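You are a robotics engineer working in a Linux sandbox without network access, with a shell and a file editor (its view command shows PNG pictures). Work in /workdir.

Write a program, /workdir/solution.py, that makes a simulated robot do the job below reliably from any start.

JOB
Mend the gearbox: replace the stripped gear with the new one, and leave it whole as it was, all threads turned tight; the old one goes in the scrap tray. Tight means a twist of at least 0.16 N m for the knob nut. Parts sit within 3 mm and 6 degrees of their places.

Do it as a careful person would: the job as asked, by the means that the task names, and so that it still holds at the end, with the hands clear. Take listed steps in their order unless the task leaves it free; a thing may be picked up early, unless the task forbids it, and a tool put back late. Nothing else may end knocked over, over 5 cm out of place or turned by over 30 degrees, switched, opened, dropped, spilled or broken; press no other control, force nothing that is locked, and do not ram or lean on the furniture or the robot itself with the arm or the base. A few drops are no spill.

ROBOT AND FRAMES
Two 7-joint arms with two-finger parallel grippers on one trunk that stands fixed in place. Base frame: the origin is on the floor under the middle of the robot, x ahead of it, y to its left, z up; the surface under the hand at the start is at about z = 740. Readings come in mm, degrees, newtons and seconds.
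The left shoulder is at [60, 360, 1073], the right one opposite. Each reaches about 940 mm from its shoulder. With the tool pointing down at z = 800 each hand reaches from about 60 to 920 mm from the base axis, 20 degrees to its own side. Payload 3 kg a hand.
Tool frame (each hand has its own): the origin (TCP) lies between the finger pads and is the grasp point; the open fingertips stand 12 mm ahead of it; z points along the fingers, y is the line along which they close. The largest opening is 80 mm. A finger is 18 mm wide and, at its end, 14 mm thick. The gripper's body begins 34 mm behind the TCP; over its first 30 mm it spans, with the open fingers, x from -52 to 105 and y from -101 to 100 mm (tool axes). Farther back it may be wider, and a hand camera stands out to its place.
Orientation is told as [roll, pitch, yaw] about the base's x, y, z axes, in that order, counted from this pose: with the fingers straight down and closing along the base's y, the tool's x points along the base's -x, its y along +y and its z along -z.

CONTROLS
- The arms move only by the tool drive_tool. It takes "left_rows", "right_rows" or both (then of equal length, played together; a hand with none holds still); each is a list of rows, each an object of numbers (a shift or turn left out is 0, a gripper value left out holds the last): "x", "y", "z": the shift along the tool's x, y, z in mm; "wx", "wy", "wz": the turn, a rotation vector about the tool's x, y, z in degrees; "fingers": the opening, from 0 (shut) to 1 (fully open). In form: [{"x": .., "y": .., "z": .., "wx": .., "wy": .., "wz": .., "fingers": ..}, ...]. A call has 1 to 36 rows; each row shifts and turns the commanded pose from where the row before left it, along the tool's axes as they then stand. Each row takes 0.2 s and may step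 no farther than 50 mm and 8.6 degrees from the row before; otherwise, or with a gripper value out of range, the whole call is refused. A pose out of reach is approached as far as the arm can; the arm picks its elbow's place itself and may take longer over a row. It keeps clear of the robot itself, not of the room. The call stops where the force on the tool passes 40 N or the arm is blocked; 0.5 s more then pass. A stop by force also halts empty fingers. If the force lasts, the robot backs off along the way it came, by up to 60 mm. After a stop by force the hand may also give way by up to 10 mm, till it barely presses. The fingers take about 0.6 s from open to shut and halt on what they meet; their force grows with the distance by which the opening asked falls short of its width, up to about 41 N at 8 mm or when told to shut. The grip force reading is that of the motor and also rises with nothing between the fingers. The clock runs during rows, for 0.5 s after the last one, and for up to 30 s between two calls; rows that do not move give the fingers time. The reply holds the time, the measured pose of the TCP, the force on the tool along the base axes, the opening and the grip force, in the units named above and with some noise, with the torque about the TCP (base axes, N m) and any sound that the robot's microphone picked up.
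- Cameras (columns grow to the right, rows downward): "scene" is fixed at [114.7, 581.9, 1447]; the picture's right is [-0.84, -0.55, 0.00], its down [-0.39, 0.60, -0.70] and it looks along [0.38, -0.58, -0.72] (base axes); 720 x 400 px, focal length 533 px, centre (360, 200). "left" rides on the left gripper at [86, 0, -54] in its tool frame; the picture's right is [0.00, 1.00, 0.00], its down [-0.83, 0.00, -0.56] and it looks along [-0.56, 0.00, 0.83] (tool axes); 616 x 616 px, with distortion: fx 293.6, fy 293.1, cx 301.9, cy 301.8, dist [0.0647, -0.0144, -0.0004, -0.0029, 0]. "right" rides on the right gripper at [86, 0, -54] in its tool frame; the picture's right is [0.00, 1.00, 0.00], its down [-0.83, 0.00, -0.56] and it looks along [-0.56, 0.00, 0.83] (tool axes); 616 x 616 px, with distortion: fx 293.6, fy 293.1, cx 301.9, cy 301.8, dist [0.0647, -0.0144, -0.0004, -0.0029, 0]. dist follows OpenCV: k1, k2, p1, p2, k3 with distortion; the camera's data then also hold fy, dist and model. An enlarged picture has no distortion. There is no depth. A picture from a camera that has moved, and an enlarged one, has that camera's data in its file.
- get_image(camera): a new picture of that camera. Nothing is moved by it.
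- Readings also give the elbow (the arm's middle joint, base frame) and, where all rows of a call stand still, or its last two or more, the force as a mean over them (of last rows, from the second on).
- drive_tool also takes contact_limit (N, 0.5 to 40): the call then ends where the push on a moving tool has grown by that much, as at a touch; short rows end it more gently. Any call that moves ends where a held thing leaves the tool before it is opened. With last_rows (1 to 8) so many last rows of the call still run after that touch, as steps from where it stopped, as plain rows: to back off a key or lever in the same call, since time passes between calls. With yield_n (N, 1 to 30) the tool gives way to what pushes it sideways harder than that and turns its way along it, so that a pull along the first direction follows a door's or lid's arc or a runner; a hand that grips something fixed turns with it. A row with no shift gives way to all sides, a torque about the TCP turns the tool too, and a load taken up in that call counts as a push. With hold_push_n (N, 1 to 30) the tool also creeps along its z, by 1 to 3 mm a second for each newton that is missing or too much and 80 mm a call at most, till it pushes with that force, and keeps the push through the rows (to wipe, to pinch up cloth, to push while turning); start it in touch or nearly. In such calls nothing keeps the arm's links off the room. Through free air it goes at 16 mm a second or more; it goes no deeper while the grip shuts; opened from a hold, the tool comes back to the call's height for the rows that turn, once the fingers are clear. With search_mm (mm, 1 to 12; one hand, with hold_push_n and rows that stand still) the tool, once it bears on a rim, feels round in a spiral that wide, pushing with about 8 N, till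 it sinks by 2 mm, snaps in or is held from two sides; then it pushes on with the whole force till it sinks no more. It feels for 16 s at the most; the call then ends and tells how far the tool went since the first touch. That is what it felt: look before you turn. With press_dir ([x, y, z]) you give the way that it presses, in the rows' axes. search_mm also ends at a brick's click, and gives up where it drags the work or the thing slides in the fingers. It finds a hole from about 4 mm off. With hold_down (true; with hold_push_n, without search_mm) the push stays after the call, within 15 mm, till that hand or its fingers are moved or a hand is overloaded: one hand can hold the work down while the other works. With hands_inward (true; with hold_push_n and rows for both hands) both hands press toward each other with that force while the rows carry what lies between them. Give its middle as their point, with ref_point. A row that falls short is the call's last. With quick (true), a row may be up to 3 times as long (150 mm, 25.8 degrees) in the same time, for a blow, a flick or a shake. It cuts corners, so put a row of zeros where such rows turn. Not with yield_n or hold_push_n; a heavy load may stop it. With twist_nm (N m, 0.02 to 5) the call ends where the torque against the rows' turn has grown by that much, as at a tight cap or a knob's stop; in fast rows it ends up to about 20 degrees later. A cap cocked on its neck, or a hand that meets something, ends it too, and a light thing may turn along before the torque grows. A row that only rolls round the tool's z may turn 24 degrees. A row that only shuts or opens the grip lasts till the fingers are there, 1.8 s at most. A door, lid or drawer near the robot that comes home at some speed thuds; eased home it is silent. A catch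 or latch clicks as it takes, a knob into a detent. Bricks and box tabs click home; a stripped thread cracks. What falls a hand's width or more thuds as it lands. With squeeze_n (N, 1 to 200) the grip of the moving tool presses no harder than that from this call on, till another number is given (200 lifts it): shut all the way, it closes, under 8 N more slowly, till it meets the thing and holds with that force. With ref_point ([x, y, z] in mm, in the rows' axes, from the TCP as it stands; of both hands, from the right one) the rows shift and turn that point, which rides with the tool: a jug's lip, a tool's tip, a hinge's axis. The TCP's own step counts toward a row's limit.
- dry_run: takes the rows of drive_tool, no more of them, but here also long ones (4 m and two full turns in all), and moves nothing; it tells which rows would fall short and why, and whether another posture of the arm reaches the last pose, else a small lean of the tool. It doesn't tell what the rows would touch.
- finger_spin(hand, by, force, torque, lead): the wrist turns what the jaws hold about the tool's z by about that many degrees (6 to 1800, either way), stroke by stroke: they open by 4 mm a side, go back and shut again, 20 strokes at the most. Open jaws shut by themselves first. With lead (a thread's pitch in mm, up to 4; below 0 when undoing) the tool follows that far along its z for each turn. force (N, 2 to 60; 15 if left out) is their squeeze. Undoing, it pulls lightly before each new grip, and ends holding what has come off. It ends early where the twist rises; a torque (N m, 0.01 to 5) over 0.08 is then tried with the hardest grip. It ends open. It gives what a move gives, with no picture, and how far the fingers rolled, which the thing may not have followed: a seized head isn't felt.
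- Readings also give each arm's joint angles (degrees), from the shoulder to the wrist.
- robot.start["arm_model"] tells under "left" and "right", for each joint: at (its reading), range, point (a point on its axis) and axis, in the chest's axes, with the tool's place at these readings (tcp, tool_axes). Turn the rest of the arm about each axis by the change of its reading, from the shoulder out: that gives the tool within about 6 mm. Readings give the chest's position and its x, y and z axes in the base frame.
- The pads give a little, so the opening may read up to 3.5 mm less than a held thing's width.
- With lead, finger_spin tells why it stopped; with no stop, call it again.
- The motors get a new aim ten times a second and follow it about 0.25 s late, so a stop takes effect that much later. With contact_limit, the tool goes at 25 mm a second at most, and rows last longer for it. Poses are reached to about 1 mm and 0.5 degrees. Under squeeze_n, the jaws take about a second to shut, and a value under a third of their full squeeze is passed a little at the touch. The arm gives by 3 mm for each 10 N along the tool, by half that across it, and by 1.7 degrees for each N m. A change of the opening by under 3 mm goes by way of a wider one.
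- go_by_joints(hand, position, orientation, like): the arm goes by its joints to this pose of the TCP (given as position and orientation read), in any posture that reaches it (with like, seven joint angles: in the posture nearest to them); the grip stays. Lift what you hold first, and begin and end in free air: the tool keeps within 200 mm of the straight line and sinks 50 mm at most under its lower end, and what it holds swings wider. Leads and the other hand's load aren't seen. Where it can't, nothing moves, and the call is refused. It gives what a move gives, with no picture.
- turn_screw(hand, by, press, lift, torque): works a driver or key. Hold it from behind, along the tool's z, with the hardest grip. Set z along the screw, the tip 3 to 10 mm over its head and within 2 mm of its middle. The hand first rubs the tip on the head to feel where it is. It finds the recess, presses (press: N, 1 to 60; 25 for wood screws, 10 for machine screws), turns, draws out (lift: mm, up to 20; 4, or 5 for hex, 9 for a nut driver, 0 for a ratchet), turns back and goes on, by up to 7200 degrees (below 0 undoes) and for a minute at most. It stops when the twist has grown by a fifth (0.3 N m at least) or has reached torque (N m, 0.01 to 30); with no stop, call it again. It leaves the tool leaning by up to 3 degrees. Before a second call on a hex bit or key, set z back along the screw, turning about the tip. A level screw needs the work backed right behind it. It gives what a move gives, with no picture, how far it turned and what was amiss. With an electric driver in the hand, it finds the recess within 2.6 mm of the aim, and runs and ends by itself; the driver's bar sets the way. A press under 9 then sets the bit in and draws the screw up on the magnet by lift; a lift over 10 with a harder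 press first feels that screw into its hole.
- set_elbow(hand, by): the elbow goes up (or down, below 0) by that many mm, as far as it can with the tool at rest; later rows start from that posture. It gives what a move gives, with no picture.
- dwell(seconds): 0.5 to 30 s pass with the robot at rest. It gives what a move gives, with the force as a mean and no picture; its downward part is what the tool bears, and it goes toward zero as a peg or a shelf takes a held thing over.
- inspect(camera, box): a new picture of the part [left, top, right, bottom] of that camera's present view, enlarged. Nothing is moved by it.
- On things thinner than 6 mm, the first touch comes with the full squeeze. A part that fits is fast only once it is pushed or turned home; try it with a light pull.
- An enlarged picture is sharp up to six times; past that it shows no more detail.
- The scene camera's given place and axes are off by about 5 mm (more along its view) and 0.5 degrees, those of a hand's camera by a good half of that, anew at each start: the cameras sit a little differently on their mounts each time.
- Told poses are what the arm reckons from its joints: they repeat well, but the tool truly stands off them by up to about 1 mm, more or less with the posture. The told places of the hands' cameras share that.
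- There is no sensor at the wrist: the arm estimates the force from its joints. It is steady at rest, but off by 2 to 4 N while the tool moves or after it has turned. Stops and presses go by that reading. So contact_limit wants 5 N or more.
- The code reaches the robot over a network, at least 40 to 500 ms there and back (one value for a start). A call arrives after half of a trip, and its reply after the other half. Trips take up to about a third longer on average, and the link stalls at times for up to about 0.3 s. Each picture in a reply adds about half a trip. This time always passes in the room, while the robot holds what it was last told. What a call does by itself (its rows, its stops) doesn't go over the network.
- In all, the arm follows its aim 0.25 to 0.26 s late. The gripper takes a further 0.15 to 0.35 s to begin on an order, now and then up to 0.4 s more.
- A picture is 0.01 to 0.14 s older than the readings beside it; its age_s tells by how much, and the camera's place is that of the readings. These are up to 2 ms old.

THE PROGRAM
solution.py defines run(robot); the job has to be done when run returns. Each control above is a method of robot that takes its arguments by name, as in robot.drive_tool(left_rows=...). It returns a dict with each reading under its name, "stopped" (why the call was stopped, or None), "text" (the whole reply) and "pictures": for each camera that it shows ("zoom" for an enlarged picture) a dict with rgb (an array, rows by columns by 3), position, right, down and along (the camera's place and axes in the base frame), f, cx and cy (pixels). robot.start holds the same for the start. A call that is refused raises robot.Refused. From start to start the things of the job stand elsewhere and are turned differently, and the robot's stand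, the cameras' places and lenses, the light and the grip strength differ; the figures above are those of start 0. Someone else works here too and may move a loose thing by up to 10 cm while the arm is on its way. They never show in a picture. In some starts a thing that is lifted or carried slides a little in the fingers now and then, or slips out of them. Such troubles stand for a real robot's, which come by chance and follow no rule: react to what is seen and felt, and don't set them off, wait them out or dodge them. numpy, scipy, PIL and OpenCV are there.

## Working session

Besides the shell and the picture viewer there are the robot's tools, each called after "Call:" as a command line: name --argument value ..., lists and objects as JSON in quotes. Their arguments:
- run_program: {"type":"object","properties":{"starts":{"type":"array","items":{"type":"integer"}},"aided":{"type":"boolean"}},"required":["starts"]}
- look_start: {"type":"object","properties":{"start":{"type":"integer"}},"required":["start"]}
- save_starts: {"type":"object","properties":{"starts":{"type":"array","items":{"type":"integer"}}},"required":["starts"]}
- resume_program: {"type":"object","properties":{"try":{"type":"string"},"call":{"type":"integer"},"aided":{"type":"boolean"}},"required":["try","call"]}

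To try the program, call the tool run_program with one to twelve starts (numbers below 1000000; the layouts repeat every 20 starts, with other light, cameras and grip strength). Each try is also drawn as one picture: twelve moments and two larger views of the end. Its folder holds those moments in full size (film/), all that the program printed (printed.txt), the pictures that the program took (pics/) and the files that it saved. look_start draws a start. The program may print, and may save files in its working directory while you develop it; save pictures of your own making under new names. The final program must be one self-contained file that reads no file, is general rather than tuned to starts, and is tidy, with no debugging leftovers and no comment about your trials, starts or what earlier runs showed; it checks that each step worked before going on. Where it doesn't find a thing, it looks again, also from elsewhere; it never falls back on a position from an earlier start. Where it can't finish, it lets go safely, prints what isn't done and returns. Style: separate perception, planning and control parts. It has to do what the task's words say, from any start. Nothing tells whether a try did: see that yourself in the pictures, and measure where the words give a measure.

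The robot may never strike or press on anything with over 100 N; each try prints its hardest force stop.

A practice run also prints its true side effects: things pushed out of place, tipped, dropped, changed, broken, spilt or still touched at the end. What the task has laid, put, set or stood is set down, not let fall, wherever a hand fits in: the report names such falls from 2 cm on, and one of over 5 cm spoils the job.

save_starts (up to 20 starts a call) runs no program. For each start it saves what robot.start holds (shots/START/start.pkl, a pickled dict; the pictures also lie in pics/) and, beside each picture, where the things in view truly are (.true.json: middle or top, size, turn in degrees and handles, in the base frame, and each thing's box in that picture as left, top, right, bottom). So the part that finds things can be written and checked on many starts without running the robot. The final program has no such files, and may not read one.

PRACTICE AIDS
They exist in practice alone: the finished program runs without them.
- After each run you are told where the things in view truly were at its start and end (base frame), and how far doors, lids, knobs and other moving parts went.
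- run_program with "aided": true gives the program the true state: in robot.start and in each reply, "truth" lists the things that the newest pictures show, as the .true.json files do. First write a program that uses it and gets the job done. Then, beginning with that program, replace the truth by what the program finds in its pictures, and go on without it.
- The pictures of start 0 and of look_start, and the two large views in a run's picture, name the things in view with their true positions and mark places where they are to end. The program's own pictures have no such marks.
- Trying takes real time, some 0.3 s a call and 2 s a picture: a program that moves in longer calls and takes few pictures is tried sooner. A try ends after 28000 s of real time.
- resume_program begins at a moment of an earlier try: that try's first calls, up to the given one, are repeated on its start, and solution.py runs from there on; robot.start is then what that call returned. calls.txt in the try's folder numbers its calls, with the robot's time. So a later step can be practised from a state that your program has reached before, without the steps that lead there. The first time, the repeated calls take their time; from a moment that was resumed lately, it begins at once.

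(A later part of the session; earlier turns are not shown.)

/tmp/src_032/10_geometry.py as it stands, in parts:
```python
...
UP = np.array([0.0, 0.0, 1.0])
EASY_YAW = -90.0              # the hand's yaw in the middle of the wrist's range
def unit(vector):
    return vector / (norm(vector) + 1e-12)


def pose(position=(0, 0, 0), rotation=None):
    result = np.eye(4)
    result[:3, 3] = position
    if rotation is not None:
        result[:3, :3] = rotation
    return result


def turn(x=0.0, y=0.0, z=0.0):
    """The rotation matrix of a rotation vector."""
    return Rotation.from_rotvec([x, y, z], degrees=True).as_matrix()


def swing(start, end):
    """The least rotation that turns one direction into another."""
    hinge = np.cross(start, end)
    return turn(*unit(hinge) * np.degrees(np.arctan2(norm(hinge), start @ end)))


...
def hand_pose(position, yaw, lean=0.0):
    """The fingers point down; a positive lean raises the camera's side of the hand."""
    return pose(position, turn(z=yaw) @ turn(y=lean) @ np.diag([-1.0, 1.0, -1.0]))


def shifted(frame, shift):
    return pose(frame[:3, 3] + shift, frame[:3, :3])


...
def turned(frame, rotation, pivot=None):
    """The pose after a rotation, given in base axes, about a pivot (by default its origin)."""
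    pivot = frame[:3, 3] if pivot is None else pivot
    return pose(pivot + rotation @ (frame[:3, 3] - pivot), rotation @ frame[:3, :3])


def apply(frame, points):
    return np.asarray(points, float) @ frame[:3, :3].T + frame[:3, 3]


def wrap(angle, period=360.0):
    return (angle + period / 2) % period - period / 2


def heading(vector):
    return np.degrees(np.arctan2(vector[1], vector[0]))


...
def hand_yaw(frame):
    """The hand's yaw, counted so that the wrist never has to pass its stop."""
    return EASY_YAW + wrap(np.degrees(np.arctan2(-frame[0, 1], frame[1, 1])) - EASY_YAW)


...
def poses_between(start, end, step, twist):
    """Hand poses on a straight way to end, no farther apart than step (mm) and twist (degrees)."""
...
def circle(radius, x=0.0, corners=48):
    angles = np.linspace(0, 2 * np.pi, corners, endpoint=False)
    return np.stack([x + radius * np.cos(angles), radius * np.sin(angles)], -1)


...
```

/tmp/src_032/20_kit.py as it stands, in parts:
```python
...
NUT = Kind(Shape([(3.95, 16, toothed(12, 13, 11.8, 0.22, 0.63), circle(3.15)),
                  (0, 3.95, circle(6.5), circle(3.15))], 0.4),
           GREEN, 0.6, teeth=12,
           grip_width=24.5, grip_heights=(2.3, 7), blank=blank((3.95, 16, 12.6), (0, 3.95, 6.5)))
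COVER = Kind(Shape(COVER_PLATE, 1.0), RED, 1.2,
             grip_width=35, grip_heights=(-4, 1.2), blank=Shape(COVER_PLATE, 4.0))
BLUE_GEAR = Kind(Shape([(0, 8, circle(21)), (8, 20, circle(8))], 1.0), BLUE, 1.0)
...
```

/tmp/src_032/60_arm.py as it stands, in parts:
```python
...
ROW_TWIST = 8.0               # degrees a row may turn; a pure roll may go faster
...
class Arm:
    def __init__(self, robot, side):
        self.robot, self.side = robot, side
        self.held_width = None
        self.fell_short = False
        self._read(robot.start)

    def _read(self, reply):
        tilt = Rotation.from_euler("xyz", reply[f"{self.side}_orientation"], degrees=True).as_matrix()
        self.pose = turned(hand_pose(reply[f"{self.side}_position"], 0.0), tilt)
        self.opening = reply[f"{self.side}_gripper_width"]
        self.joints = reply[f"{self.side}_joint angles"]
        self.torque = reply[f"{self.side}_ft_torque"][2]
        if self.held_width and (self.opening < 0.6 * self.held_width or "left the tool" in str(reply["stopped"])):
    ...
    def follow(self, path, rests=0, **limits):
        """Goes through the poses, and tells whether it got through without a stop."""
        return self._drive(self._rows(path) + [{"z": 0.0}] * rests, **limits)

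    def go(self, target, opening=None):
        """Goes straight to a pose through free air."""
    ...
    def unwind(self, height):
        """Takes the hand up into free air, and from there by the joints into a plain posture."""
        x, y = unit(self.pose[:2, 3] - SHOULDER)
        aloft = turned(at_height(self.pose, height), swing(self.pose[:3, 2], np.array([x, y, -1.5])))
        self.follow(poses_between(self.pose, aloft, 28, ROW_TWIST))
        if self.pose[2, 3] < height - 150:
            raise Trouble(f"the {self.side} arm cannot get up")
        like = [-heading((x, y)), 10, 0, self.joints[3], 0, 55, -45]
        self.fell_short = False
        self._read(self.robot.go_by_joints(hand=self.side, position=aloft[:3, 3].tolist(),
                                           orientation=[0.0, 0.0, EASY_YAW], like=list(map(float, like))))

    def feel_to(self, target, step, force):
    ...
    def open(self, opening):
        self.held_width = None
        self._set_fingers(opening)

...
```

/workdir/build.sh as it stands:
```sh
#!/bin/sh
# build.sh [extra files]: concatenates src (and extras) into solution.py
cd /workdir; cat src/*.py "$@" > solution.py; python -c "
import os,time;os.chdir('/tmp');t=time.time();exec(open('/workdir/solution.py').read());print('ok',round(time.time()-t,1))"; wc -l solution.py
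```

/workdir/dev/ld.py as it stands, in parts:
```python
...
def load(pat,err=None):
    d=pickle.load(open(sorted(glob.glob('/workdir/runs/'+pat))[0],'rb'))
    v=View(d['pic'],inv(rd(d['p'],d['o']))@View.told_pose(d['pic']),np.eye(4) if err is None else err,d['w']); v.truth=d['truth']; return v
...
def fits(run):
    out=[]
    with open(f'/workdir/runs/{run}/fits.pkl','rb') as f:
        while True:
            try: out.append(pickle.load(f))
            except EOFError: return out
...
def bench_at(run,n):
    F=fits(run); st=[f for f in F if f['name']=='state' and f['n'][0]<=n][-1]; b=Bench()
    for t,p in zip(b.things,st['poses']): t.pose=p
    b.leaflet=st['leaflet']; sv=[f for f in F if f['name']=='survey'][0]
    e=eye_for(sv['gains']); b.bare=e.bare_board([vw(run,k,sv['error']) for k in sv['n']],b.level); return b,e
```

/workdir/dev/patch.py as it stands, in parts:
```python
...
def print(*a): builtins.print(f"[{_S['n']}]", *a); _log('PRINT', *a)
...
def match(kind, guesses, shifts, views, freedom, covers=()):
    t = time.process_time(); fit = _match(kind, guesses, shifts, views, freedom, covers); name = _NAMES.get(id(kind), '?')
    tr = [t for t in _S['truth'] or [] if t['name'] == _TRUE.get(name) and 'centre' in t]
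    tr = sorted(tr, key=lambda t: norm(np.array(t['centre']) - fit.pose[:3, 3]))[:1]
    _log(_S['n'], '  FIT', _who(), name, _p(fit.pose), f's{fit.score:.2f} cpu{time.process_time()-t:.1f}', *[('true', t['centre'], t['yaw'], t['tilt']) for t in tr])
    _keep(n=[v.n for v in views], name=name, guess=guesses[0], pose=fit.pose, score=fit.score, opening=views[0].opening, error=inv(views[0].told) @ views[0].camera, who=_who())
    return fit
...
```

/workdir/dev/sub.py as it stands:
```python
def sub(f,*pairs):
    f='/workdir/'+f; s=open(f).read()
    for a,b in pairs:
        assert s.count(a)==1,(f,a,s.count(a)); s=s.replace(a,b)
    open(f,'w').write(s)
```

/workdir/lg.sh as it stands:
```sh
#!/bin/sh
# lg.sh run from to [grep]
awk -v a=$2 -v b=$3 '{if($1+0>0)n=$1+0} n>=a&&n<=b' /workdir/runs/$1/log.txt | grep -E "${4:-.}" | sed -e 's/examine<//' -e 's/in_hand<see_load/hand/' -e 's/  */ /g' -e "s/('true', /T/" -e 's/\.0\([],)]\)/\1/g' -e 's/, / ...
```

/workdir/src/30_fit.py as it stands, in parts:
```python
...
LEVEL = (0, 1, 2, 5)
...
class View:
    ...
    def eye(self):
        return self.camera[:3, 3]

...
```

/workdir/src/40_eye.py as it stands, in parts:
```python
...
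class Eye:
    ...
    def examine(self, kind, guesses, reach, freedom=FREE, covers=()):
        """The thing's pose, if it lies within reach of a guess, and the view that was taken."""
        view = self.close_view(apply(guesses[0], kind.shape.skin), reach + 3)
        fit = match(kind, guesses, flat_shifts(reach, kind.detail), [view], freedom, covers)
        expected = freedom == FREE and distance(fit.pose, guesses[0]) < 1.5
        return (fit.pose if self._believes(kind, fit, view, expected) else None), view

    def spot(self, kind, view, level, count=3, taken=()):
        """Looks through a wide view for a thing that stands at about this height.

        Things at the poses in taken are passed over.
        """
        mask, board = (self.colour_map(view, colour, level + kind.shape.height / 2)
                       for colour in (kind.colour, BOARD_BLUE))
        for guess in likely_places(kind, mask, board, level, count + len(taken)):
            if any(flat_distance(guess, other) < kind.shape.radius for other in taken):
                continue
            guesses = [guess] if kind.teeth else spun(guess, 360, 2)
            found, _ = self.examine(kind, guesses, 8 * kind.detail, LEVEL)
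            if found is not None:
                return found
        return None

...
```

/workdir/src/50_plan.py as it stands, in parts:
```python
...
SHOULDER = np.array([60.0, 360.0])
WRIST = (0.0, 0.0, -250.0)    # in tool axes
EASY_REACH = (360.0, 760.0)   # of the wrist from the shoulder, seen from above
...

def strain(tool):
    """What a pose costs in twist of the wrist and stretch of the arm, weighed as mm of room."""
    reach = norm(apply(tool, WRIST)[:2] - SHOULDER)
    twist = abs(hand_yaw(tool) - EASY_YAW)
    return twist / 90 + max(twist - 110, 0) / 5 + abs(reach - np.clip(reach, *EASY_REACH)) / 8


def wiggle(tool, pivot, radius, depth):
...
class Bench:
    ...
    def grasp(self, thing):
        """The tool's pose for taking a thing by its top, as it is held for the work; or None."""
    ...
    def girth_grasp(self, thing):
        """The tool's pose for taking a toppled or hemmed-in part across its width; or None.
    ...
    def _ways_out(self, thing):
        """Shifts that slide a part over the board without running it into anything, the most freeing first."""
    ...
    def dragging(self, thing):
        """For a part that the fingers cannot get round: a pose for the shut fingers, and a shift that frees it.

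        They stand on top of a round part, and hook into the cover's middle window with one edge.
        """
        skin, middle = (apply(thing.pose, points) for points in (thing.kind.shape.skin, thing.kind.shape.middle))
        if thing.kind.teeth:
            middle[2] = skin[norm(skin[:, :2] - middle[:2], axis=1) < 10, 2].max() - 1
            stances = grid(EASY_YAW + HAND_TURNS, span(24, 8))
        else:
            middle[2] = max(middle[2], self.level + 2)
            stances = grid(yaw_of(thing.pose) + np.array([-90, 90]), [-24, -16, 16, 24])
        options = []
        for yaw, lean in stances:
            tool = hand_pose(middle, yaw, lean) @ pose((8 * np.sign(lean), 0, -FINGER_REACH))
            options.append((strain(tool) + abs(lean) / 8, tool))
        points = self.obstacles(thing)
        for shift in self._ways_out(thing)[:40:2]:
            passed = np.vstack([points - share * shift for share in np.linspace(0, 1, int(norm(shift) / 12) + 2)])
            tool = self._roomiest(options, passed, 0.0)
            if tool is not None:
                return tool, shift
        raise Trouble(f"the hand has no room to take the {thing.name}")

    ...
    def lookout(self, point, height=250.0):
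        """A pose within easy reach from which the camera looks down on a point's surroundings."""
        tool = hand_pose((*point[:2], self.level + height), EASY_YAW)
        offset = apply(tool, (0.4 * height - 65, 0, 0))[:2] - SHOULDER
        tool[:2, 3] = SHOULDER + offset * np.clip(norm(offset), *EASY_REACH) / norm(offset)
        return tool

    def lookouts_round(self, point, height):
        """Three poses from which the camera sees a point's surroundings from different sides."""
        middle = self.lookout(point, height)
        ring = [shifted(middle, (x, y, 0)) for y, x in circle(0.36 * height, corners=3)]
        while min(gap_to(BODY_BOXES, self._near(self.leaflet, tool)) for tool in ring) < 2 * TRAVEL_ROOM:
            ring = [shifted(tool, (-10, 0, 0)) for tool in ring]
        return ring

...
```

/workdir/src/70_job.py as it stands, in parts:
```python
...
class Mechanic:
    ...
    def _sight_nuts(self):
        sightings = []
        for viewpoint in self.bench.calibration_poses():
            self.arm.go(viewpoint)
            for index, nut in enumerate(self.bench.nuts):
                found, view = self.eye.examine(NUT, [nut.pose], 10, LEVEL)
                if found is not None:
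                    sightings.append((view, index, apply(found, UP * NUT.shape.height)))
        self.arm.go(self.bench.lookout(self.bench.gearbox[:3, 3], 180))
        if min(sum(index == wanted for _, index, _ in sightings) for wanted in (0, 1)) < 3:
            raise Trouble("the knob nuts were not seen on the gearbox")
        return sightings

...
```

```bash
cd /workdir; W=170 ./lg.sh 033_start79 0 24 | grep -v "^[0-9]* go<"; cat dev/sh.py; ls runs/033_start79/pics | head -40 | tr '\n' ' '; python dev/sh.py 3 420 033_start79 4 5 7
```

```text
===== 0 find the gearbox
6 FIT spot<find_gearbox COVER [525.28,48.85,803.38] y-90.0 t0.0 s0.73 T[513,50,813],-90,0)
8 FIT _sight_nuts<find_gearbox NUT [524.49,129.71,808.63] y-80.6 t0.0 s0.93 T[513,130,824],-90,0)
9 FIT _sight_nuts<find_gearbox NUT [524.38,-29.66,808.89] y-110.8 t0.0 s0.95 T[513,-30,824],-90,0)
11 FIT _sight_nuts<find_gearbox NUT [514.58,123.98,808.43] y-106.4 t0.0 s0.30 T[513,130,824],-90,0)
12 FIT _sight_nuts<find_gearbox NUT [513.55,-37.52,804.61] y-110.5 t0.0 s0.43 T[513,-30,824],-90,0)
14 FIT _sight_nuts<find_gearbox NUT [514.92,123.5,807.17] y-80.8 t0.0 s0.19 T[513,130,824],-90,0)
15 FIT _sight_nuts<find_gearbox NUT [513.69,-39.78,809.45] y-80.7 t0.0 s0.91 T[513,-30,824],-90,0)
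17 FIT _sight_nuts<find_gearbox NUT [514.75,126.31,808.19] y-85.2 t0.0 s0.13 T[513,130,824],-90,0)
18 FIT _sight_nuts<find_gearbox NUT [535.77,-34.47,807.92] y-105.0 t0.0 s0.18 T[513,-30,824],-90,0)
20 FIT _sight_nuts<find_gearbox NUT [516.95,118.44,808.75] y-88.7 t0.0 s0.14 T[513,130,824],-90,0)
21 FIT _sight_nuts<find_gearbox NUT [516.25,-23.05,809.21] y-79.9 t0.0 s0.15 T[513,-30,824],-90,0)
PRINT Stopped: the knob nuts were not seen on the gearbox. Not done: find the gearbox; find the new gear and the scrap tray; take off the first knob nut; take off the sec
23 _set_fingers<open<withdraw [524.9,56.1,922.7] [0,-0.2,-90.2] F [-2.5,-0.6,-1.2] Tz 0.13 w 80.0 g 0.0 
import sys,os
exec(open('/workdir/dev/ld.py').read())
if os.path.exists('/workdir/pics/a.png'): os.remove('/workdir/pics/a.png')
ims=[];run=None
for a in sys.argv[3:]:
    if '_' in a: run=a
    else:
        calls=[int(l.split()[0]) for l in open(f'/workdir/runs/{run}/calls.txt') if 'inspect' in l]
        n=min(calls,key=lambda c:abs(c-int(a.lstrip('r'))-.1))
        im=drawn(run,n) if a[0]!='r' else vw(run,n).rgb.copy(); cv2.putText(im,run[4:]+' '+str(n),(5,25),0,.9,(255,255,0),2); ims.append(im)
show(ims,int(sys.argv[1]),int(sys.argv[2]))
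000_left.json 000_left.png 000_right.json 000_right.png 000_scene.json 000_scene.png 006_zoom.json 006_zoom.png 007_zoom.json 007_zoom.png 009_zoom.json 009_zoom.png 010_zoom.json 010_zoom.png 013_zoom.json 013_zoom.png 014_zoom.json 014_zoom.png 016_zoom.json 016_zoom.png 017_zoom.json 017_zoom.png 020_zoom.json 020_zoom.png 021_zoom.json 021_zoom.png 024_zoom.json 024_zoom.png 025_zoom.json 025_zoom.png 
```

```bash
cd /workdir; grep -h " CAL " runs/0{14,25,32,33}_*/log.txt | sed -E 's/.*\]\] (\[[^]]*\]).*/\1/; s/ +/ /g; s/\.([0-9])[0-9]/.\1/g' | tr '\n' ' '; echo; J='s/zzz//' W=200 ./lg.sh 033_start74 238 252 | grep -v "FIT spot"
```

```text
[3.3 0.9 1.8] [-1.5 0.3 -3.9] [ 0.9 1.9 -1.0] [ 0.0 -1.6 1.3 ] [-0.4 -0.3 5.3 ] [-2.3 -0.7 -0.7] [0.0 0.0 0.5] [ 2.9 -0.3 -1.6] [ 3.9 -1.3 0.7] [0.4 2.1 2.1] [-3.4 0.9 1.4 ] [ 1.1 -0.4 0.2] [-1.9 3.5 4.4] [-0.0 0.7 0.0] [-2.6 2.8 4.7] [-0.2 -1.6 0.4] [-0.7 0.3 5.2] [-1.6 1.7 3.7] [ 2.1 1.8 -0.0] [ 1.4 -6.1 0.4] [-1.2 -1.2 -5.1] [ 0.8 -3.1 8.8] [-0.1 -0.4 -0.9] [-1.7 1.4 -2.5] [-0.2 -2.5 1.7] [ 1.5 -3.5 -0.0] [ 1.5 3.6 -0.9] [ 1.7 -0.7 7.6] [-1.7 -0.5 4.7] [ 0.7 -0.2 0.8] [-0.1 -1.0 -6.3] [0.4 2.1 2.3] [ 1.2 -1.0 4.5] [ 0.5 -3.1 1.5] [ 1.4 1.6 -0.0] [ 1.0 -2.0 4.2] [-2.1 -1.5 -3.4] [ 1.7 -1.2 4.4] [ 0.2 -1.9 -0.6] 
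238 go<travel<scrap [563.8,-206.1,859] [0.5,0.1,-124.5] F [-1,0,0.2] Tz -0.09 w 0.0 g 28.1 J 28,57,31,69,-30,61,-63 
PRINT Trying again to lay the stripped gear in the scrap tray: it slipped out of the fingers.
239 _set_fingers<open<_let_go [563.8,-206.1,858.9] [0.5,0.1,-124.5] F [-1.4,0.3,-0.3] Tz -0.07 w 18.1 g 0.1 J 28,57,31,69,-30,61,-63 
240 go<rise<_let_go [564.7,-206.2,891.3] [0.5,0.1,-124.5] F [-0.7,0.2,1] Tz -0.24 w 18.1 g 0.0 J 28,54,32,69,-29,64,-63 
241 go<travel<_search_round [564.7,-205.7,959.1] [0.3,-0.2,-124.5] F [0.5,-0.8,1.6] Tz 0.0 w 18.1 g 0.0 J 28,50,33,66,-26,70,-65 
242 go<travel<_search_round [564.6,-111.2,958.6] [-0.1,0,-90] F [-1,0.3,1.4] Tz 0.1 w 80.0 g 0.0 J 17,35,32,91,-20,60,-35 
245 go<travel<_search_round [621.2,-212.3,958.9] [0.2,0,-90.1] F [-0.2,0.3,0.9] Tz -0.02 w 80.0 g 0.2 J 39,69,26,27,-24,86,-40 
246 go<travel<_search_round [621.1,-212.2,958.8] [0.2,0.1,-90.1] F [1,-1.1,-0.6] Tz 0.19 w 80.0 g 0.1 J 39,69,25,27,-24,86,-40 
247 go<travel<_search_round [621,-211.9,958.6] [0.2,0.2,-90.1] F [-0.8,-0.6,0.9] Tz -0.28 w 80.0 g 0.1 J 39,68,23,29,-22,85,-40 
248 go<travel<_search_round [621,-212,958.7] [0.2,0.1,-90.1] F [-0.7,-0.1,-0.3] Tz -0.05 w 80.0 g 0.0 J 39,68,23,29,-22,85,-40 
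PRINT Trying again to lay the stripped gear in the scrap tray: the left arm did not reach.
249 unwind<travel<_search_round [621.7,-211.8,1079.7] [25.1,-23.1,-94.9] F [-0.1,2.4,1] Tz -0.18 w 80.0 g 0.0 J 23,34,28,84,-27,33,-29 
PRINT Stopped: it found no way there; nothing moved. Not done: lay the stripped gear in the scrap tray; fit the new gear; put the orange gear back; put the cover back; screw the first knob nut tight; 
250 _set_fingers<open<withdraw [621.3,-212.2,1079.8] [25,-23.1,-94.9] F [-1.1,1.5,0] Tz -0.16 w 80.0 g 0.1 J 23,34,28,84,-27,33,-29 
251 go<withdraw [621.4,-212.2,1040.5] [25,-23.1,-95] F [-0.3,2.1,2.4] Tz -0.11 w 80.0 g 0.1 J 24,36,27,86,-29,28,-27 
```

```bash
cd /workdir; W=135 ./lg.sh 033_start72 255 520 'ANY|STOP|PRINT|close<|_let_go.* g 0|drag' | grep -v "rise<" | sed -E 's/ F \[[^]]*\] Tz [-0-9.]*//' | head -48; echo; J='s/zzz//' W=190 ./lg.sh 033_start72 689 765 'ANY|STOP|PRINT|close<|unwind|empty_hand'| sed -E 's/ Tz [-0-9.]*//' | head -30
```

```text
PRINT Trying again to lay the stripped gear in the scrap tray: it slipped out of the fingers.
256 _set_fingers<open<_let_go [456.9,-73.9,856.4] [0.1,0.1,-121] w 18.0 g 0.0 
277 ANY OLD_GEAR [411.36,34.74,766.66] y71.7 t144.0 s0.62 cpu10.3 [([413,31,761],-30,144)]
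281 feel_to<_drag_out<take [413.8,31.2,793.4] [0.4,0.1,-165.1] w 0.0 g 23.1 STOP row 6 : the force on the tool
301 ANY OLD_GEAR [411.52,34.94,766.65] y156.7 t144.0 s0.60 cpu9.9 [([413,31,761],-30,144)]
305 feel_to<_drag_out<take [419.5,29.1,793.7] [-0.3,-8.2,-14.9] w 0.0 g 20.8 STOP row 6 : the force on the to
325 ANY OLD_GEAR [411.48,34.77,766.38] y72.4 t144.0 s0.60 cpu7.2 [([413,31,761],-29,144)]
329 feel_to<_drag_out<take [420.3,29.6,793.6] [0.7,8.3,-179.7] w 0.0 g 22.9 STOP row 6 : the force on the to
349 ANY OLD_GEAR [411.12,34.92,766.41] y65.5 t144.0 s0.61 cpu8.1 [([413,31,761],-28,144)]
353 feel_to<_drag_out<take [418.1,34.6,786.2] [0.2,-8.1,15] w 0.0 g 22.9 
354 feel_to<_drag_out<take [418.8,33.9,783.4] [-0.4,-7.9,15] w 0.0 g 22.9 
355 feel_to<_drag_out<take [404.2,21.2,782.8] [0.1,-8.2,15.3] w 0.0 g 22.5 STOP row 6 : the force on the tool cha
373 ANY OLD_GEAR [413.4,23.58,767.31] y148.7 t171.5 s0.59 cpu8.1 [([413,26,760],-29,172)]
399 ANY OLD_GEAR [413.36,25.37,767.17] y173.9 t172.2 s0.58 cpu8.6 [([413,27,760],-28,172)]
403 feel_to<_close_on<take [406.7,27.4,785.5] [1.9,-32,-21] w 62.0 g 0.1 STOP row 6 : the force on the tool ch
414 feel_to<_close_on<take [406.7,28.2,785.8] [1.6,-32.1,-20.8] w 61.9 g 0.1 STOP row 7 : the force on the to
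421 feel_to<_close_on<take [405.5,28.8,783.9] [-1.8,40.1,159] w 61.9 g 0.0 STOP row 7 : the force on the tool 
428 feel_to<_close_on<take [405.2,28.2,783.3] [-1.5,40.3,159.3] w 61.8 g 0.0 STOP row 7 : the force on the to
435 feel_to<_close_on<take [410,22.9,777] [-6.4,-23.7,42.1] w 62.0 g 0.1 STOP row 6 : the force on the tool
445 _set_fingers<close<_close_on [411.1,17.5,775.7] [6.6,23.5,-138.5] w 42.3 g 28.7 
446 feel_to<_lift<take [409,18.4,781] [6.1,23.3,-139.1] w 42.2 g 28.4 STOP row 4 : the force on the tool cha
PRINT Trying again to lay the stripped gear in the scrap tray: it does not sit properly in the fingers.
453 _set_fingers<open<_let_go [540.1,249.5,780.1] [0.1,-32.2,-90.1] w 60.1 g 0.0 
476 ANY OLD_GEAR [530.59,213.26,766.81] y-175.6 t144.3 s0.59 cpu9.5 [([533,218,761],16,144)]
483 _set_fingers<close<_close_on [533.6,219.9,771.9] [9.2,-27.4,-129.7] w 41.8 g 28.9 
489 feel_to<empty_hand<take [389.5,294.8,785.5] [0.2,55.3,-89.9] w 41.8 g 28.7 STOP row 9 : the force on the t
490 _set_fingers<open<_let_go [389.5,294.9,785.7] [0,55.4,-90] w 59.8 g 0.0 
503 _set_fingers<close<_close_on [392.9,283,770.9] [0,0.3,-89.9] w 18.1 g 0.1 STOP row 1 : the force on the to
504 _set_fingers<close<_close_on [392.7,283.1,771.9] [0.1,0.3,-89.9] w 18.3 g 0.1 
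505 _set_fingers<close<_close_on [392.7,283.1,771.7] [0,0.3,-89.9] w 12.1 g 29.4 
PRINT Trying again to lay the stripped gear in the scrap tray: it does not sit properly in the fingers.
511 _set_fingers<open<_let_go [540,249.5,772.4] [0,0,-89.9] w 30.1 g 0.1 

PRINT Trying again to screw the first knob nut tight: it slipped out of the fingers.
711 ANY NUT [464.26,216.47,764.48] y-1.1 t179.6 s0.93 cpu6.0 [([462,216,758],8,180),([463,-183,758],-100,0)]
720 _set_fingers<close<_close_on [463.3,223.7,767.4] [-0.1,-28.1,-90.2] F [-0.5,0,-0.9] w 24.6 g 29.2 J 26,22,-9,143,80,31,-149 
723 go<travel<empty_hand [463.1,223.9,812.4] [-0.1,-28.2,-90.2] F [2.2,-1.3,-1.2] w 24.6 g 29.4 J 26,14,-11,147,71,31,-140 
724 go<travel<empty_hand [479.3,264.4,811.8] [0,51.9,0] F [1.6,0.1,4.2] w 24.6 g 29.3 J 46,45,-40,109,28,92,-12 
725 go<travel<empty_hand [479.3,264.2,800.1] [0,51.9,0] F [3.3,0.7,5.5] w 24.6 g 29.3 J 45,46,-39,108,28,92,-12 
726 feel_to<empty_hand<take [479.8,264.6,771.4] [0.1,51.9,0] F [-0.6,0,0.6] w 24.6 g 29.0 J 45,50,-38,107,30,90,-13 STOP row 10 : the force on the tool changed by as much as was aske
739 unwind<travel<_search_round [544.4,246.9,1080] [33.1,-7.4,-91.8] F [-2.6,-1.3,-4.5] w 79.6 g 0.0 J 56,-27,-46,149,-47,22,-42 
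740 unwind<travel<_search_round [544.1,245.9,1079.7] [0,0.1,-89.8] F [-2.3,0,-4.4] w 79.6 g 0.1 J 40,-10,-26,127,-5,62,-73 
753 ANY NUT [484.21,260.82,760.05] y87.3 t90.5 s0.84 cpu6.1 [([474,261,762],90,90),([463,-183,758],-100,0)]
761 _set_fingers<close<_close_on [460.8,261.3,768.6] [-0.5,55.8,179.6] F [-0.2,-0.3,1.2] w 23.4 g 28.7 J 39,23,-17,155,-160,50,6 
764 unwind<travel<empty_hand [458.9,259.9,1080.6] [6.4,33.3,177.8] F [-0.9,1.4,-3.2] w 23.4 g 29.1 J -31,-22,32,136,-147,-33,-25 
PRINT Stopped: it found no way there; nothing moved. Not done: screw the first knob nut tight; screw the second knob nut tight; check the finished work.
765 unwind<travel<empty_hand [459.2,260,1080.4] [6.4,33.4,177.8] F [-1.1,0.7,-3.4] w 23.4 g 29.0 J -30,-22,32,136,-147,-33,-25 
PRINT The hand could not be taken clear: it found no way there; nothing moved.
```

```bash
cd /workdir; W=150 ./lg.sh 033_start63 174 182 'FIT|ANY|PRINT'; python dev/sh.py 3 420 033_start63 r178 033_start72 r275 r447
```

```text
PRINT Trying again to take off the cover: it slipped out of the fingers.
180 FIT spot<_search_round COVER [421.34,99.04,747.97] y-89.8 t0.0 s0.52 T[419,106,764],-90,42)
PRINT Stopped: the hand has no room to take the cover. Not done: take off the cover; take out the orange gear; lay the stripped gear in the scrap tray
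```

View /workdir/pics/a.png

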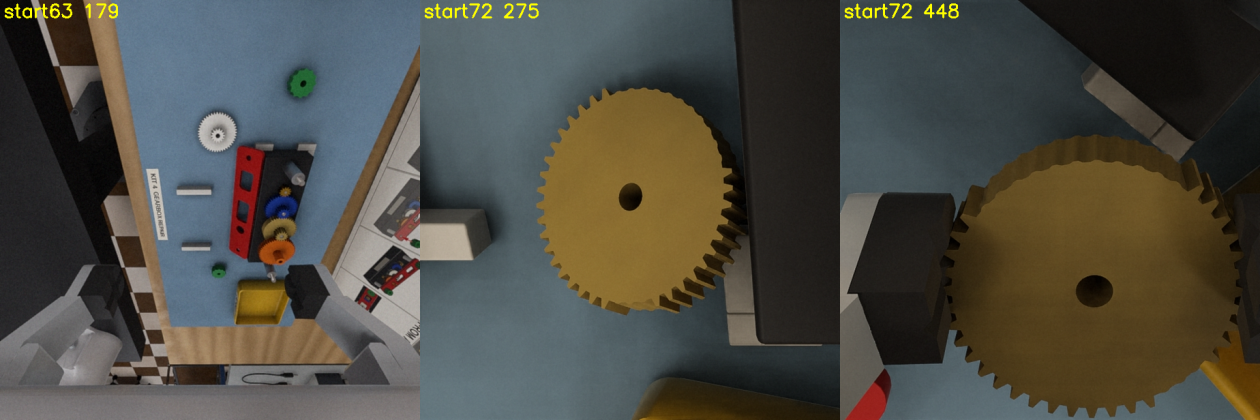

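```bash
cd /workdir; python - <<'EOF'
import pickle,glob,collections
exec(open('dev/ld.py').read())
s=pickle.load(open('shots/0/start.pkl','rb')); m=s['arm_model']['left']
print([j['range'] for j in (m['joints'] if 'joints' in m else m)] if not isinstance(m,dict) or 'joints' in m else m.keys())
sc=collections.defaultdict(list)
for d in glob.glob('runs/025_*')+glob.glob('runs/03[23]_*'):
    for f in fits(d[5:]):
        if f['name']=='COVER': sc[f['who'].split('<')[-1]].append(f['score'])
for k,v in sc.items(): print(k,len(v),np.sort(v)[:9].round(2))
b,e=bench_at('033_start63',180)
for sgn in (1,-1):
    R=turn(z=-90)@turn(x=42*sgn); b.cover.pose=pose(np.array([419,106,762.5])-R@COVER.shape.middle,R)
    print(sgn,R[:,2].round(2),b.grasp(b.cover) is not None,b.girth_grasp(b.cover) is not None,len(b._ways_out(b.cover)))
    try: print(b.dragging(b.cover))
    except Trouble as t: print(t)
EOF
```

```text
dict_keys(['at', 'range', 'point', 'axis', 'slides', 'tcp', 'tool_axes'])
find_gearbox 31 [0.47 0.69 0.71 0.71 0.71 0.73 0.73 0.73 0.73]
_comes_free 118 [0.66 0.67 0.68 0.69 0.7  0.7  0.71 0.71 0.71]
_hover_over 65 [0.79 0.81 0.81 0.82 0.82 0.82 0.82 0.83 0.83]
_close_on 65 [0.71 0.75 0.75 0.76 0.76 0.76 0.76 0.77 0.78]
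_lift 65 [0.37 0.77 0.79 0.79 0.8  0.82 0.82 0.82 0.82]
_lower_onto 56 [0.81 0.82 0.84 0.84 0.86 0.86 0.86 0.87 0.87]
park 28 [0.9  0.91 0.91 0.91 0.91 0.91 0.92 0.92 0.92]
_align 149 [0.59 0.76 0.76 0.77 0.77 0.77 0.77 0.78 0.79]
_push_home 27 [0.71 0.74 0.74 0.75 0.75 0.75 0.75 0.76 0.76]
fit 27 [0.77 0.8  0.8  0.81 0.81 0.82 0.82 0.82 0.82]
check_work 26 [0.71 0.73 0.74 0.74 0.75 0.75 0.75 0.75 0.75]
_search_round 29 [0.05 0.08 0.09 0.25 0.25 0.28 0.29 0.38 0.38]
any 8 [0.84 0.91 0.94 0.95 0.95 0.96 0.96 0.96]
1 [-0.67 -0.    0.74] False False 491
the hand has no room to take the cover
-1 [0.67 0.   0.74] False False 497
the hand has no room to take the cover
```

```bash
cd /workdir; grep -H "FIT.*find_gearbox COVER.* s0.[0-5]" runs/0{25,32,33}_*/log.txt | cut -c1-170; grep -h "FIT.*_search_round COVER.* s0.[4-9]" runs/0{14,25,32,33}_*/log.txt | sed -E 's/.* (s0\.[0-9]+).*, ([-0-9.]+)\)$/\1 t\2/; s/.* (s0\.[0-9]+) cpu.*/\1/' | sort | tr '\n' ';'; python - <<'EOF'
import pickle
s=pickle.load(open('shots/0/start.pkl','rb')); print(s['arm_model']['left']['range'])
EOF
```

```text
runs/025_start47/log.txt:6   FIT examine<spot<find_gearbox COVER [461.02, 183.94, 812.26] y-90.0 t0.0 s0.47 cpu0.3
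s0.52 t42;s0.85 t0;s0.86 t0;s0.90;s0.90 t0;s0.90 t0;s0.93;s0.94 t0;s0.94 t0;s0.94 t0;s0.94 t0;s0.95;s0.95;s0.95 t0;s0.95 t0;s0.95 t0;s0.95 t0;s0.95 t0;s0.96;s0.96;s0.96 t0;[[-164.0, 164.0], [-99.0, 99.0], [-164.0, 164.0], [6.0, 174.0], [-164.0, 164.0], [-33.0, 179.0], [-209.0, 119.0]]
```

```bash
cd /workdir; python - <<'EOF'
exec(open('dev/sub.py').read())
sub('src/20_kit.py',("RED, 1.2,\n","RED, 1.2, good_score=0.58,\n"))
sub('src/40_eye.py',("guesses, 8 * kind.detail, LEVEL)","guesses, 16 * kind.detail, LEVEL)"))
sub('src/70_job.py',('''                found, view = self.eye.examine(NUT, [nut.pose], 10, LEVEL)
                if found is not None:
                    sightings.append((view, index, apply(found, UP * NUT.shape.height)))
''','''                for reach in (10, 40):
                    found, view = self.eye.examine(NUT, [nut.pose], reach, LEVEL)
                    if found is not None:
                        sightings.append((view, index, apply(found, UP * NUT.shape.height)))
                        break
'''))
sub('src/50_plan.py',("[-24, -16, 16, 24])","[-40, -32, -24, -16, 16, 24, 32, 40])"),
('''    reach = norm(apply(tool, WRIST)[:2] - SHOULDER)
    twist = abs(hand_yaw(tool) - EASY_YAW)
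    return twist / 90 + max(twist - 110, 0) / 5 + abs(reach - np.clip(reach, *EASY_REACH)) / 8
''','''    twist = abs(hand_yaw(tool) - EASY_YAW)
    stretch = norm(way_into_reach(tool))
    return twist / 90 + max(twist - 110, 0) / 5 + stretch / 8 + max(stretch - 35, 0) / 3
'''),
('''def strain(tool):''','''def way_into_reach(tool):
    """The least shift that brings a pose within easy reach."""
    offset = apply(tool, WRIST)[:2] - SHOULDER
    return np.append(unit(offset) * np.clip(norm(offset), *EASY_REACH) - offset, 0.0)


def strain(tool):'''),
('''        tool = hand_pose((*point[:2], self.level + height), EASY_YAW)
        offset = apply(tool, (0.4 * height - 65, 0, 0))[:2] - SHOULDER
        tool[:2, 3] = SHOULDER + offset * np.clip(norm(offset), *EASY_REACH) / norm(offset)
        return tool
''','''        tool = hand_pose((*point[:2], self.level + height), EASY_YAW) @ pose((0.4 * height - 65, 0, 0))
        return shifted(tool, way_into_reach(tool))
'''),
('''for y, x in circle(0.36 * height, corners=3)]
''','''for y, x in circle(0.36 * height, corners=3)]
        inward = max(map(way_into_reach, ring), key=norm)
        ring = [shifted(tool, 0.75 * inward) for tool in ring]
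'''))
EOF
cat > dev/probe.py <<'EOF'

def run(robot):
    arm = Arm(robot, 'left'); x, y = unit(arm.pose[:2, 3] - SHOULDER); print(arm.joints)
    import itertools
    for yaw, reach, z in itertools.product((-90, -180, -225), (560, 650, 480), (1080, 1030)):
        like = [-heading((x, y)), 10, 0, 110, 0, 55, yaw + 45]
        try:
            arm._read(robot.go_by_joints(hand='left', position=[*map(float, SHOULDER + reach * np.array([x, y])), z], orientation=[0., 0., float(wrap(yaw))], like=list(map(float, like))))
            print('ok', yaw, reach, z, arm.joints); break
        except robot.Refused as e: print(yaw, reach, z, str(e)[:20], end=' | ')
EOF
./build.sh dev/probe.py
```

```text
ok 0.6
1903 solution.py
```

Call:
resume_program --try "033_start72" --call 764 --aided true

```text
start 72: the program ran to its end; ended at 1327 s after 18 calls; force stops 3, the hardest at 40 N; side effects: gear nut0 is still touched; picture: runs/034_start72/film.png
truly, at the start (base frame, mm): blue gear middle [463.0, 124.0, 789.0], turned -90.0 degrees; new gear middle [558.0, 78.0, 759.0], turned -121.0 degrees; orange gear middle [463.0, 64.0, 812.0], turned -90.0 degrees; gearbox cover middle [463.0, 100.0, 813.0], turned -90.0 degrees; knob nut middle [463.0, 180.0, 824.0], turned -90.0 degrees; knob nut middle [463.0, 20.0, 824.0], turned -90.0 degrees; stripped gear middle [463.0, 95.0, 799.0], turned -90.0 degrees; scrap tray top [457.0, -71.0, 754.0], turned -12.0 degrees; scrap tray middle [457.0, -71.0, 763.0], turned -12.0 degrees; gearbox base middle [463.0, 100.0, 786.0], turned -90.0 degrees; gearbox repair board middle [428.0, 100.0, 751.0], turned -90.0 degrees; gearbox leaflet middle [716.0, 83.0, 873.0], turned -92.0 degrees
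truly, at the end (base frame, mm): blue gear middle [462.0, 126.0, 789.0], turned -91.0 degrees; new gear middle [462.0, 97.0, 799.0], turned 114.0 degrees; orange gear middle [462.0, 66.0, 812.0], turned -90.0 degrees; gearbox cover middle [462.0, 101.0, 813.0], turned -90.0 degrees; knob nut middle [469.0, 259.0, 1069.0], turned 76.0 degrees; knob nut middle [463.0, -183.0, 758.0], turned -100.0 degrees; stripped gear middle [457.0, -72.0, 763.0], turned 2.0 degrees; scrap tray top [456.0, -71.0, 754.0], turned -12.0 degrees; gearbox base middle [462.0, 102.0, 786.0], turned -90.0 degrees; gearbox repair board middle [427.0, 102.0, 751.0], turned -90.0 degrees; gearbox leaflet middle [716.0, 83.0, 873.0], turned -92.0 degrees; black patch lead middle [548.0, -643.0, 743.0]; black patch plug middle [649.0, -598.0, 746.0], turned -90.0 degrees
[-30.6, -21.5, 31.6, 135.8, -146.9, -32.9, -24.9]
-90 560 1080 it found no way ther | -90 560 1030 it found no way ther | -90 650 1080 it found no way ther | -90 650 1030 it found no way ther | -90 480 1080 it found no way ther | -90 480 1030 it found no way ther | -180 560 1080 it found no way ther | -180 560 1030 it found no way ther | -180 650 1080 it found no way ther | -180 650 1030 it found no way ther | -180 480 1080 it found no way ther | -180 480 1030 it found no way ther | -225 560 1080 it found no way ther | -225 560 1030 it found no way ther | -225 650 1080 it found no way ther | -225 650 1030 it found no way ther | -225 480 1080 it found no way ther | -225 480 1030 it found no way ther |
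```

```bash
cd /workdir; cat > dev/probe.py <<'EOF'

def run(robot):
    arm = Arm(robot, 'left'); x, y = unit(arm.pose[:2, 3] - SHOULDER)
    for down in (-1.0, -0.7, -0.4, 0.0):
        aloft = turned(arm.pose, swing(arm.pose[:3, 2], np.array([x, y, down])))
        aloft[:2, 3] = SHOULDER + 600 * np.array([x, y])
        arm.follow(poses_between(arm.pose, aloft, 28, ROW_TWIST)); print(down, arm.joints)
        like = [-heading((x, y)), 10, 0, 110, 0, 55, -45]
        try:
            arm._read(robot.go_by_joints(hand='left', position=aloft[:3, 3].tolist(), orientation=[0., 0., -90.], like=list(map(float, like))))
            print('ok', arm.joints); break
        except robot.Refused as e: print(str(e)[:20])
EOF
./build.sh dev/probe.py
```

```text
ok 0.4
1905 solution.py
```

Call:
resume_program --try "033_start72" --call 764 --aided true

```text
start 72: the program ran to its end; ended at 1330 s after 8 calls; force stops 0; side effects: gear nut0 is still touched; picture: runs/035_start72/film.png
truly, at the start (base frame, mm): blue gear middle [463.0, 124.0, 789.0], turned -90.0 degrees; new gear middle [558.0, 78.0, 759.0], turned -121.0 degrees; orange gear middle [463.0, 64.0, 812.0], turned -90.0 degrees; gearbox cover middle [463.0, 100.0, 813.0], turned -90.0 degrees; knob nut middle [463.0, 180.0, 824.0], turned -90.0 degrees; knob nut middle [463.0, 20.0, 824.0], turned -90.0 degrees; stripped gear middle [463.0, 95.0, 799.0], turned -90.0 degrees; scrap tray top [457.0, -71.0, 754.0], turned -12.0 degrees; scrap tray middle [457.0, -71.0, 763.0], turned -12.0 degrees; gearbox base middle [463.0, 100.0, 786.0], turned -90.0 degrees; gearbox repair board middle [428.0, 100.0, 751.0], turned -90.0 degrees; gearbox leaflet middle [716.0, 83.0,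 873.0], turned -92.0 degrees
truly, at the end (base frame, mm): blue gear middle [462.0, 126.0, 789.0], turned -91.0 degrees; new gear middle [462.0, 97.0, 799.0], turned 114.0 degrees; orange gear middle [462.0, 66.0, 812.0], turned -90.0 degrees; gearbox cover middle [462.0, 101.0, 813.0], turned -90.0 degrees; knob nut middle [655.0, 212.0, 1075.0], turned 81.0 degrees; knob nut middle [463.0, -183.0, 758.0], turned -100.0 degrees; stripped gear middle [457.0, -72.0, 763.0], turned 2.0 degrees; scrap tray top [456.0, -71.0, 754.0], turned -12.0 degrees; gearbox leaflet middle [716.0, 83.0, 873.0], turned -92.0 degrees; gearbox base middle [462.0, 102.0, 786.0], turned -90.0 degrees; black patch lead middle [548.0, -643.0, 743.0]; gearbox repair board middle [427.0, 102.0, 751.0], turned -90.0 degrees; cup leaflet middle [932.0, 410.0, 873.0], turned -90.0 degrees; black patch plug middle [649.0, -598.0, 746.0], turned -90.0 degrees
-1.0 [-119.6, -13.6, 121.2, 109.8, -134.1, -23.2, -33.2]
it found no way ther
-0.7 [-142.3, -4.5, 145.8, 119.7, -119.6, -11.2, -54.8]
it found no way ther
-0.4 [-147.8, -4.1, 151.2, 120.3, -117.7, -10.8, -57.0]
it found no way ther
0.0 [-155.5, -4.0, 159.6, 119.3, -122.6, -10.1, -52.2]
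it found no way ther
```

```bash
cd /workdir; cat > dev/probe.py <<'EOF'

def run(robot):
    arm = Arm(robot, 'left'); x, y = unit(arm.pose[:2, 3] - SHOULDER)
    like = list(map(float, [-heading((x, y)), 10, 0, 120, 0, 45, -45]))
    for reach, z, lk in ((500, 980, like), (500, 930, like), (420, 980, like), (420, 930, like), (500, 1080, None), (500, 980, None)):
        try:
            arm._read(robot.go_by_joints(hand='left', position=[*map(float, SHOULDER + reach * np.array([x, y])), z], orientation=[0., 0., -90.], **({'like': lk} if lk else {})))
            print('ok', reach, z, lk, arm.joints); break
        except robot.Refused as e: print(str(e)[:20])
EOF
./build.sh dev/probe.py
```

```text
ok 0.3
1902 solution.py
```

Call:
resume_program --try "033_start72" --call 764 --aided true

```text
start 72: the program ran to its end; ended at 1325 s after 6 calls; force stops 0; side effects: gear nut0 is still touched; picture: runs/036_start72/film.png
truly, at the start (base frame, mm): blue gear middle [463.0, 124.0, 789.0], turned -90.0 degrees; new gear middle [558.0, 78.0, 759.0], turned -121.0 degrees; orange gear middle [463.0, 64.0, 812.0], turned -90.0 degrees; gearbox cover middle [463.0, 100.0, 813.0], turned -90.0 degrees; knob nut middle [463.0, 180.0, 824.0], turned -90.0 degrees; knob nut middle [463.0, 20.0, 824.0], turned -90.0 degrees; stripped gear middle [463.0, 95.0, 799.0], turned -90.0 degrees; scrap tray top [457.0, -71.0, 754.0], turned -12.0 degrees; scrap tray middle [457.0, -71.0, 763.0], turned -12.0 degrees; gearbox base middle [463.0, 100.0, 786.0], turned -90.0 degrees; gearbox repair board middle [428.0, 100.0, 751.0], turned -90.0 degrees; gearbox leaflet middle [716.0, 83.0, 873.0], turned -92.0 degrees
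truly, at the end (base frame, mm): blue gear middle [462.0, 126.0, 789.0], turned -91.0 degrees; new gear middle [462.0, 97.0, 799.0], turned 114.0 degrees; orange gear middle [462.0, 66.0, 812.0], turned -90.0 degrees; gearbox cover middle [462.0, 101.0, 813.0], turned -90.0 degrees; knob nut middle [469.0, 259.0, 1069.0], turned 76.0 degrees; knob nut middle [463.0, -183.0, 758.0], turned -100.0 degrees; stripped gear middle [457.0, -72.0, 763.0], turned 2.0 degrees; scrap tray top [456.0, -71.0, 754.0], turned -12.0 degrees; gearbox base middle [462.0, 102.0, 786.0], turned -90.0 degrees; gearbox repair board middle [427.0, 102.0, 751.0], turned -90.0 degrees; gearbox leaflet middle [716.0, 83.0, 873.0], turned -92.0 degrees; black patch lead middle [548.0, -643.0, 743.0]; black patch plug middle [649.0, -598.0, 746.0], turned -90.0 degrees
it found no way ther
it found no way ther
it found no way ther
it found no way ther
it found no way ther
it found no way ther
```

```bash
cd /workdir; cat > dev/probe.py <<'EOF'

def run(robot):
    arm = Arm(robot, 'left'); x, y = unit(arm.pose[:2, 3] - SHOULDER); j = arm.joints
    p = arm.pose[:3, 3].tolist(); o = robot.start['left_orientation']
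    for name, ori, lk in (('unflip same', o, j[:4] + [j[4] + 180, -j[5], j[6] - 180]), ('yaw-135', [0., 0., -135.], j[:4] + [30., 25., -150.]), ('lean', [33., 0., -100.], j[:4] + [30., 25., -100.]), ('trivial', [o[0], o[1] + 6, o[2]], j), ('plain', [0., 0., -90.], [14., 10., 0., 120., 0., 45., -45.])):
        try:
            arm._read(robot.go_by_joints(hand='left', position=p, orientation=ori, like=lk))
            print('ok', name, arm.joints)
        except robot.Refused as e: print(name, str(e)[:20])
EOF
./build.sh dev/probe.py
```

```text
ok 0.3
1902 solution.py
```

Call:
resume_program --try "033_start72" --call 764 --aided true

```text
start 72: the program ran to its end; ended at 1326 s after 5 calls; force stops 0; side effects: gear nut0 is still touched; picture: runs/037_start72/film.png
truly, at the start (base frame, mm): blue gear middle [463.0, 124.0, 789.0], turned -90.0 degrees; new gear middle [558.0, 78.0, 759.0], turned -121.0 degrees; orange gear middle [463.0, 64.0, 812.0], turned -90.0 degrees; gearbox cover middle [463.0, 100.0, 813.0], turned -90.0 degrees; knob nut middle [463.0, 180.0, 824.0], turned -90.0 degrees; knob nut middle [463.0, 20.0, 824.0], turned -90.0 degrees; stripped gear middle [463.0, 95.0, 799.0], turned -90.0 degrees; scrap tray top [457.0, -71.0, 754.0], turned -12.0 degrees; scrap tray middle [457.0, -71.0, 763.0], turned -12.0 degrees; gearbox base middle [463.0, 100.0, 786.0], turned -90.0 degrees; gearbox repair board middle [428.0, 100.0, 751.0], turned -90.0 degrees; gearbox leaflet middle [716.0, 83.0, 873.0], turned -92.0 degrees
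truly, at the end (base frame, mm): blue gear middle [462.0, 126.0, 789.0], turned -91.0 degrees; new gear middle [462.0, 97.0, 799.0], turned 114.0 degrees; orange gear middle [462.0, 66.0, 812.0], turned -90.0 degrees; gearbox cover middle [462.0, 101.0, 813.0], turned -90.0 degrees; knob nut middle [470.0, 259.0, 1071.0], turned 77.0 degrees; knob nut middle [463.0, -183.0, 758.0], turned -100.0 degrees; stripped gear middle [457.0, -72.0, 763.0], turned 2.0 degrees; scrap tray top [456.0, -71.0, 754.0], turned -12.0 degrees; gearbox base middle [462.0, 102.0, 786.0], turned -90.0 degrees; gearbox repair board middle [427.0, 102.0, 751.0], turned -90.0 degrees; gearbox leaflet middle [716.0, 83.0, 873.0], turned -92.0 degrees; black patch lead middle [548.0, -643.0, 743.0]; black patch plug middle [649.0, -598.0, 746.0], turned -90.0 degrees
unflip same it found no way ther
yaw-135 it found no way ther
lean it found no way ther
ok trivial [-23.1, -24.4, 23.6, 141.1, -141.4, -26.5, -32.1]
plain it found no way ther
```

```bash
cd /workdir; python - <<'EOF'
import re,glob,ast,numpy as np
R=[]
for d in glob.glob('runs/03[23]_*'):
    for l in open(d+'/log.txt'):
        m=re.match(r'\d+ \S+ (\S+) (\[.*?\]) (\[.*?\]) F .* J (\S+)',l)
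        if m:
            p,o=ast.literal_eval(m[2]),ast.literal_eval(m[3]); J=list(map(int,m[4].split(',')))
            if p[2]<830 and abs(o[0])+abs(o[1])<3: R.append((np.hypot(p[0]-60,p[1]-360),J[5]*np.cos(np.radians(J[4]))))
R=np.array(R)
for r in range(320,820,50):
    k=abs(R[:,0]-r)<25
    if k.any(): print(r,np.percentile(R[k,1],[5,50]).round(),end='; ')
exec(open('dev/sub.py').read())
sub('src/50_plan.py',('''    """What a pose costs in twist of the wrist and stretch of the arm, weighed as mm of room."""''','''    """What a pose costs in twist and bend of the wrist and stretch of the arm, weighed as mm of room."""'''),
("stretch / 8 + max(stretch - 35, 0) / 3\n","stretch / 8 + max(stretch - 35, 0) / 3 + overbend(tool)\n"),
('''def strain(tool):''','''def overbend(tool):
    """By how much the fingers point farther outward than the forearm, which would flip the wrist."""
    offset = apply(tool, WRIST)[:2] - SHOULDER
    forearm_slant = max(norm(offset) - 310, 0) / 9
    return max(heading((-tool[2, 2], tool[:2, 2] @ unit(offset))) - forearm_slant, 0)


def strain(tool):'''))
sub('src/60_arm.py',('''        like = [-heading((x, y)), 10, 0, self.joints[3], 0, 55, -45]
        self.fell_short = False
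        self._read(self.robot.go_by_joints(hand=self.side, position=aloft[:3, 3].tolist(),
                                           orientation=[0.0, 0.0, EASY_YAW], like=list(map(float, like))))
''','''        self.fell_short = False
        position = np.append(SHOULDER + np.mean(EASY_REACH) * np.array([x, y]), height)
        like = np.array([-heading((x, y)), 0, 0, 115, 0, 65, -45])
        try:
            self._read(self.robot.go_by_joints(hand=self.side, position=position.tolist(),
                                               orientation=[0.0, 0.0, EASY_YAW], like=like.tolist()))
        except self.robot.Refused:
            self.go(hand_pose(position, EASY_YAW))
'''))
EOF
python dev/mkresume.py 033_start63 174 4 3; ./build.sh dev/patch.py dev/resume.py
```

```text
320 [1. 2.]; 370 [3. 7.]; 420 [ 8. 10.]; 470 [13. 17.]; 520 [18. 22.]; 570 [24. 28.]; 620 [30. 33.]; 670 [34. 37.]; 720 [41. 43.]; 770 [49. 52.]; [0] ok 0.3
2013 solution.py
```

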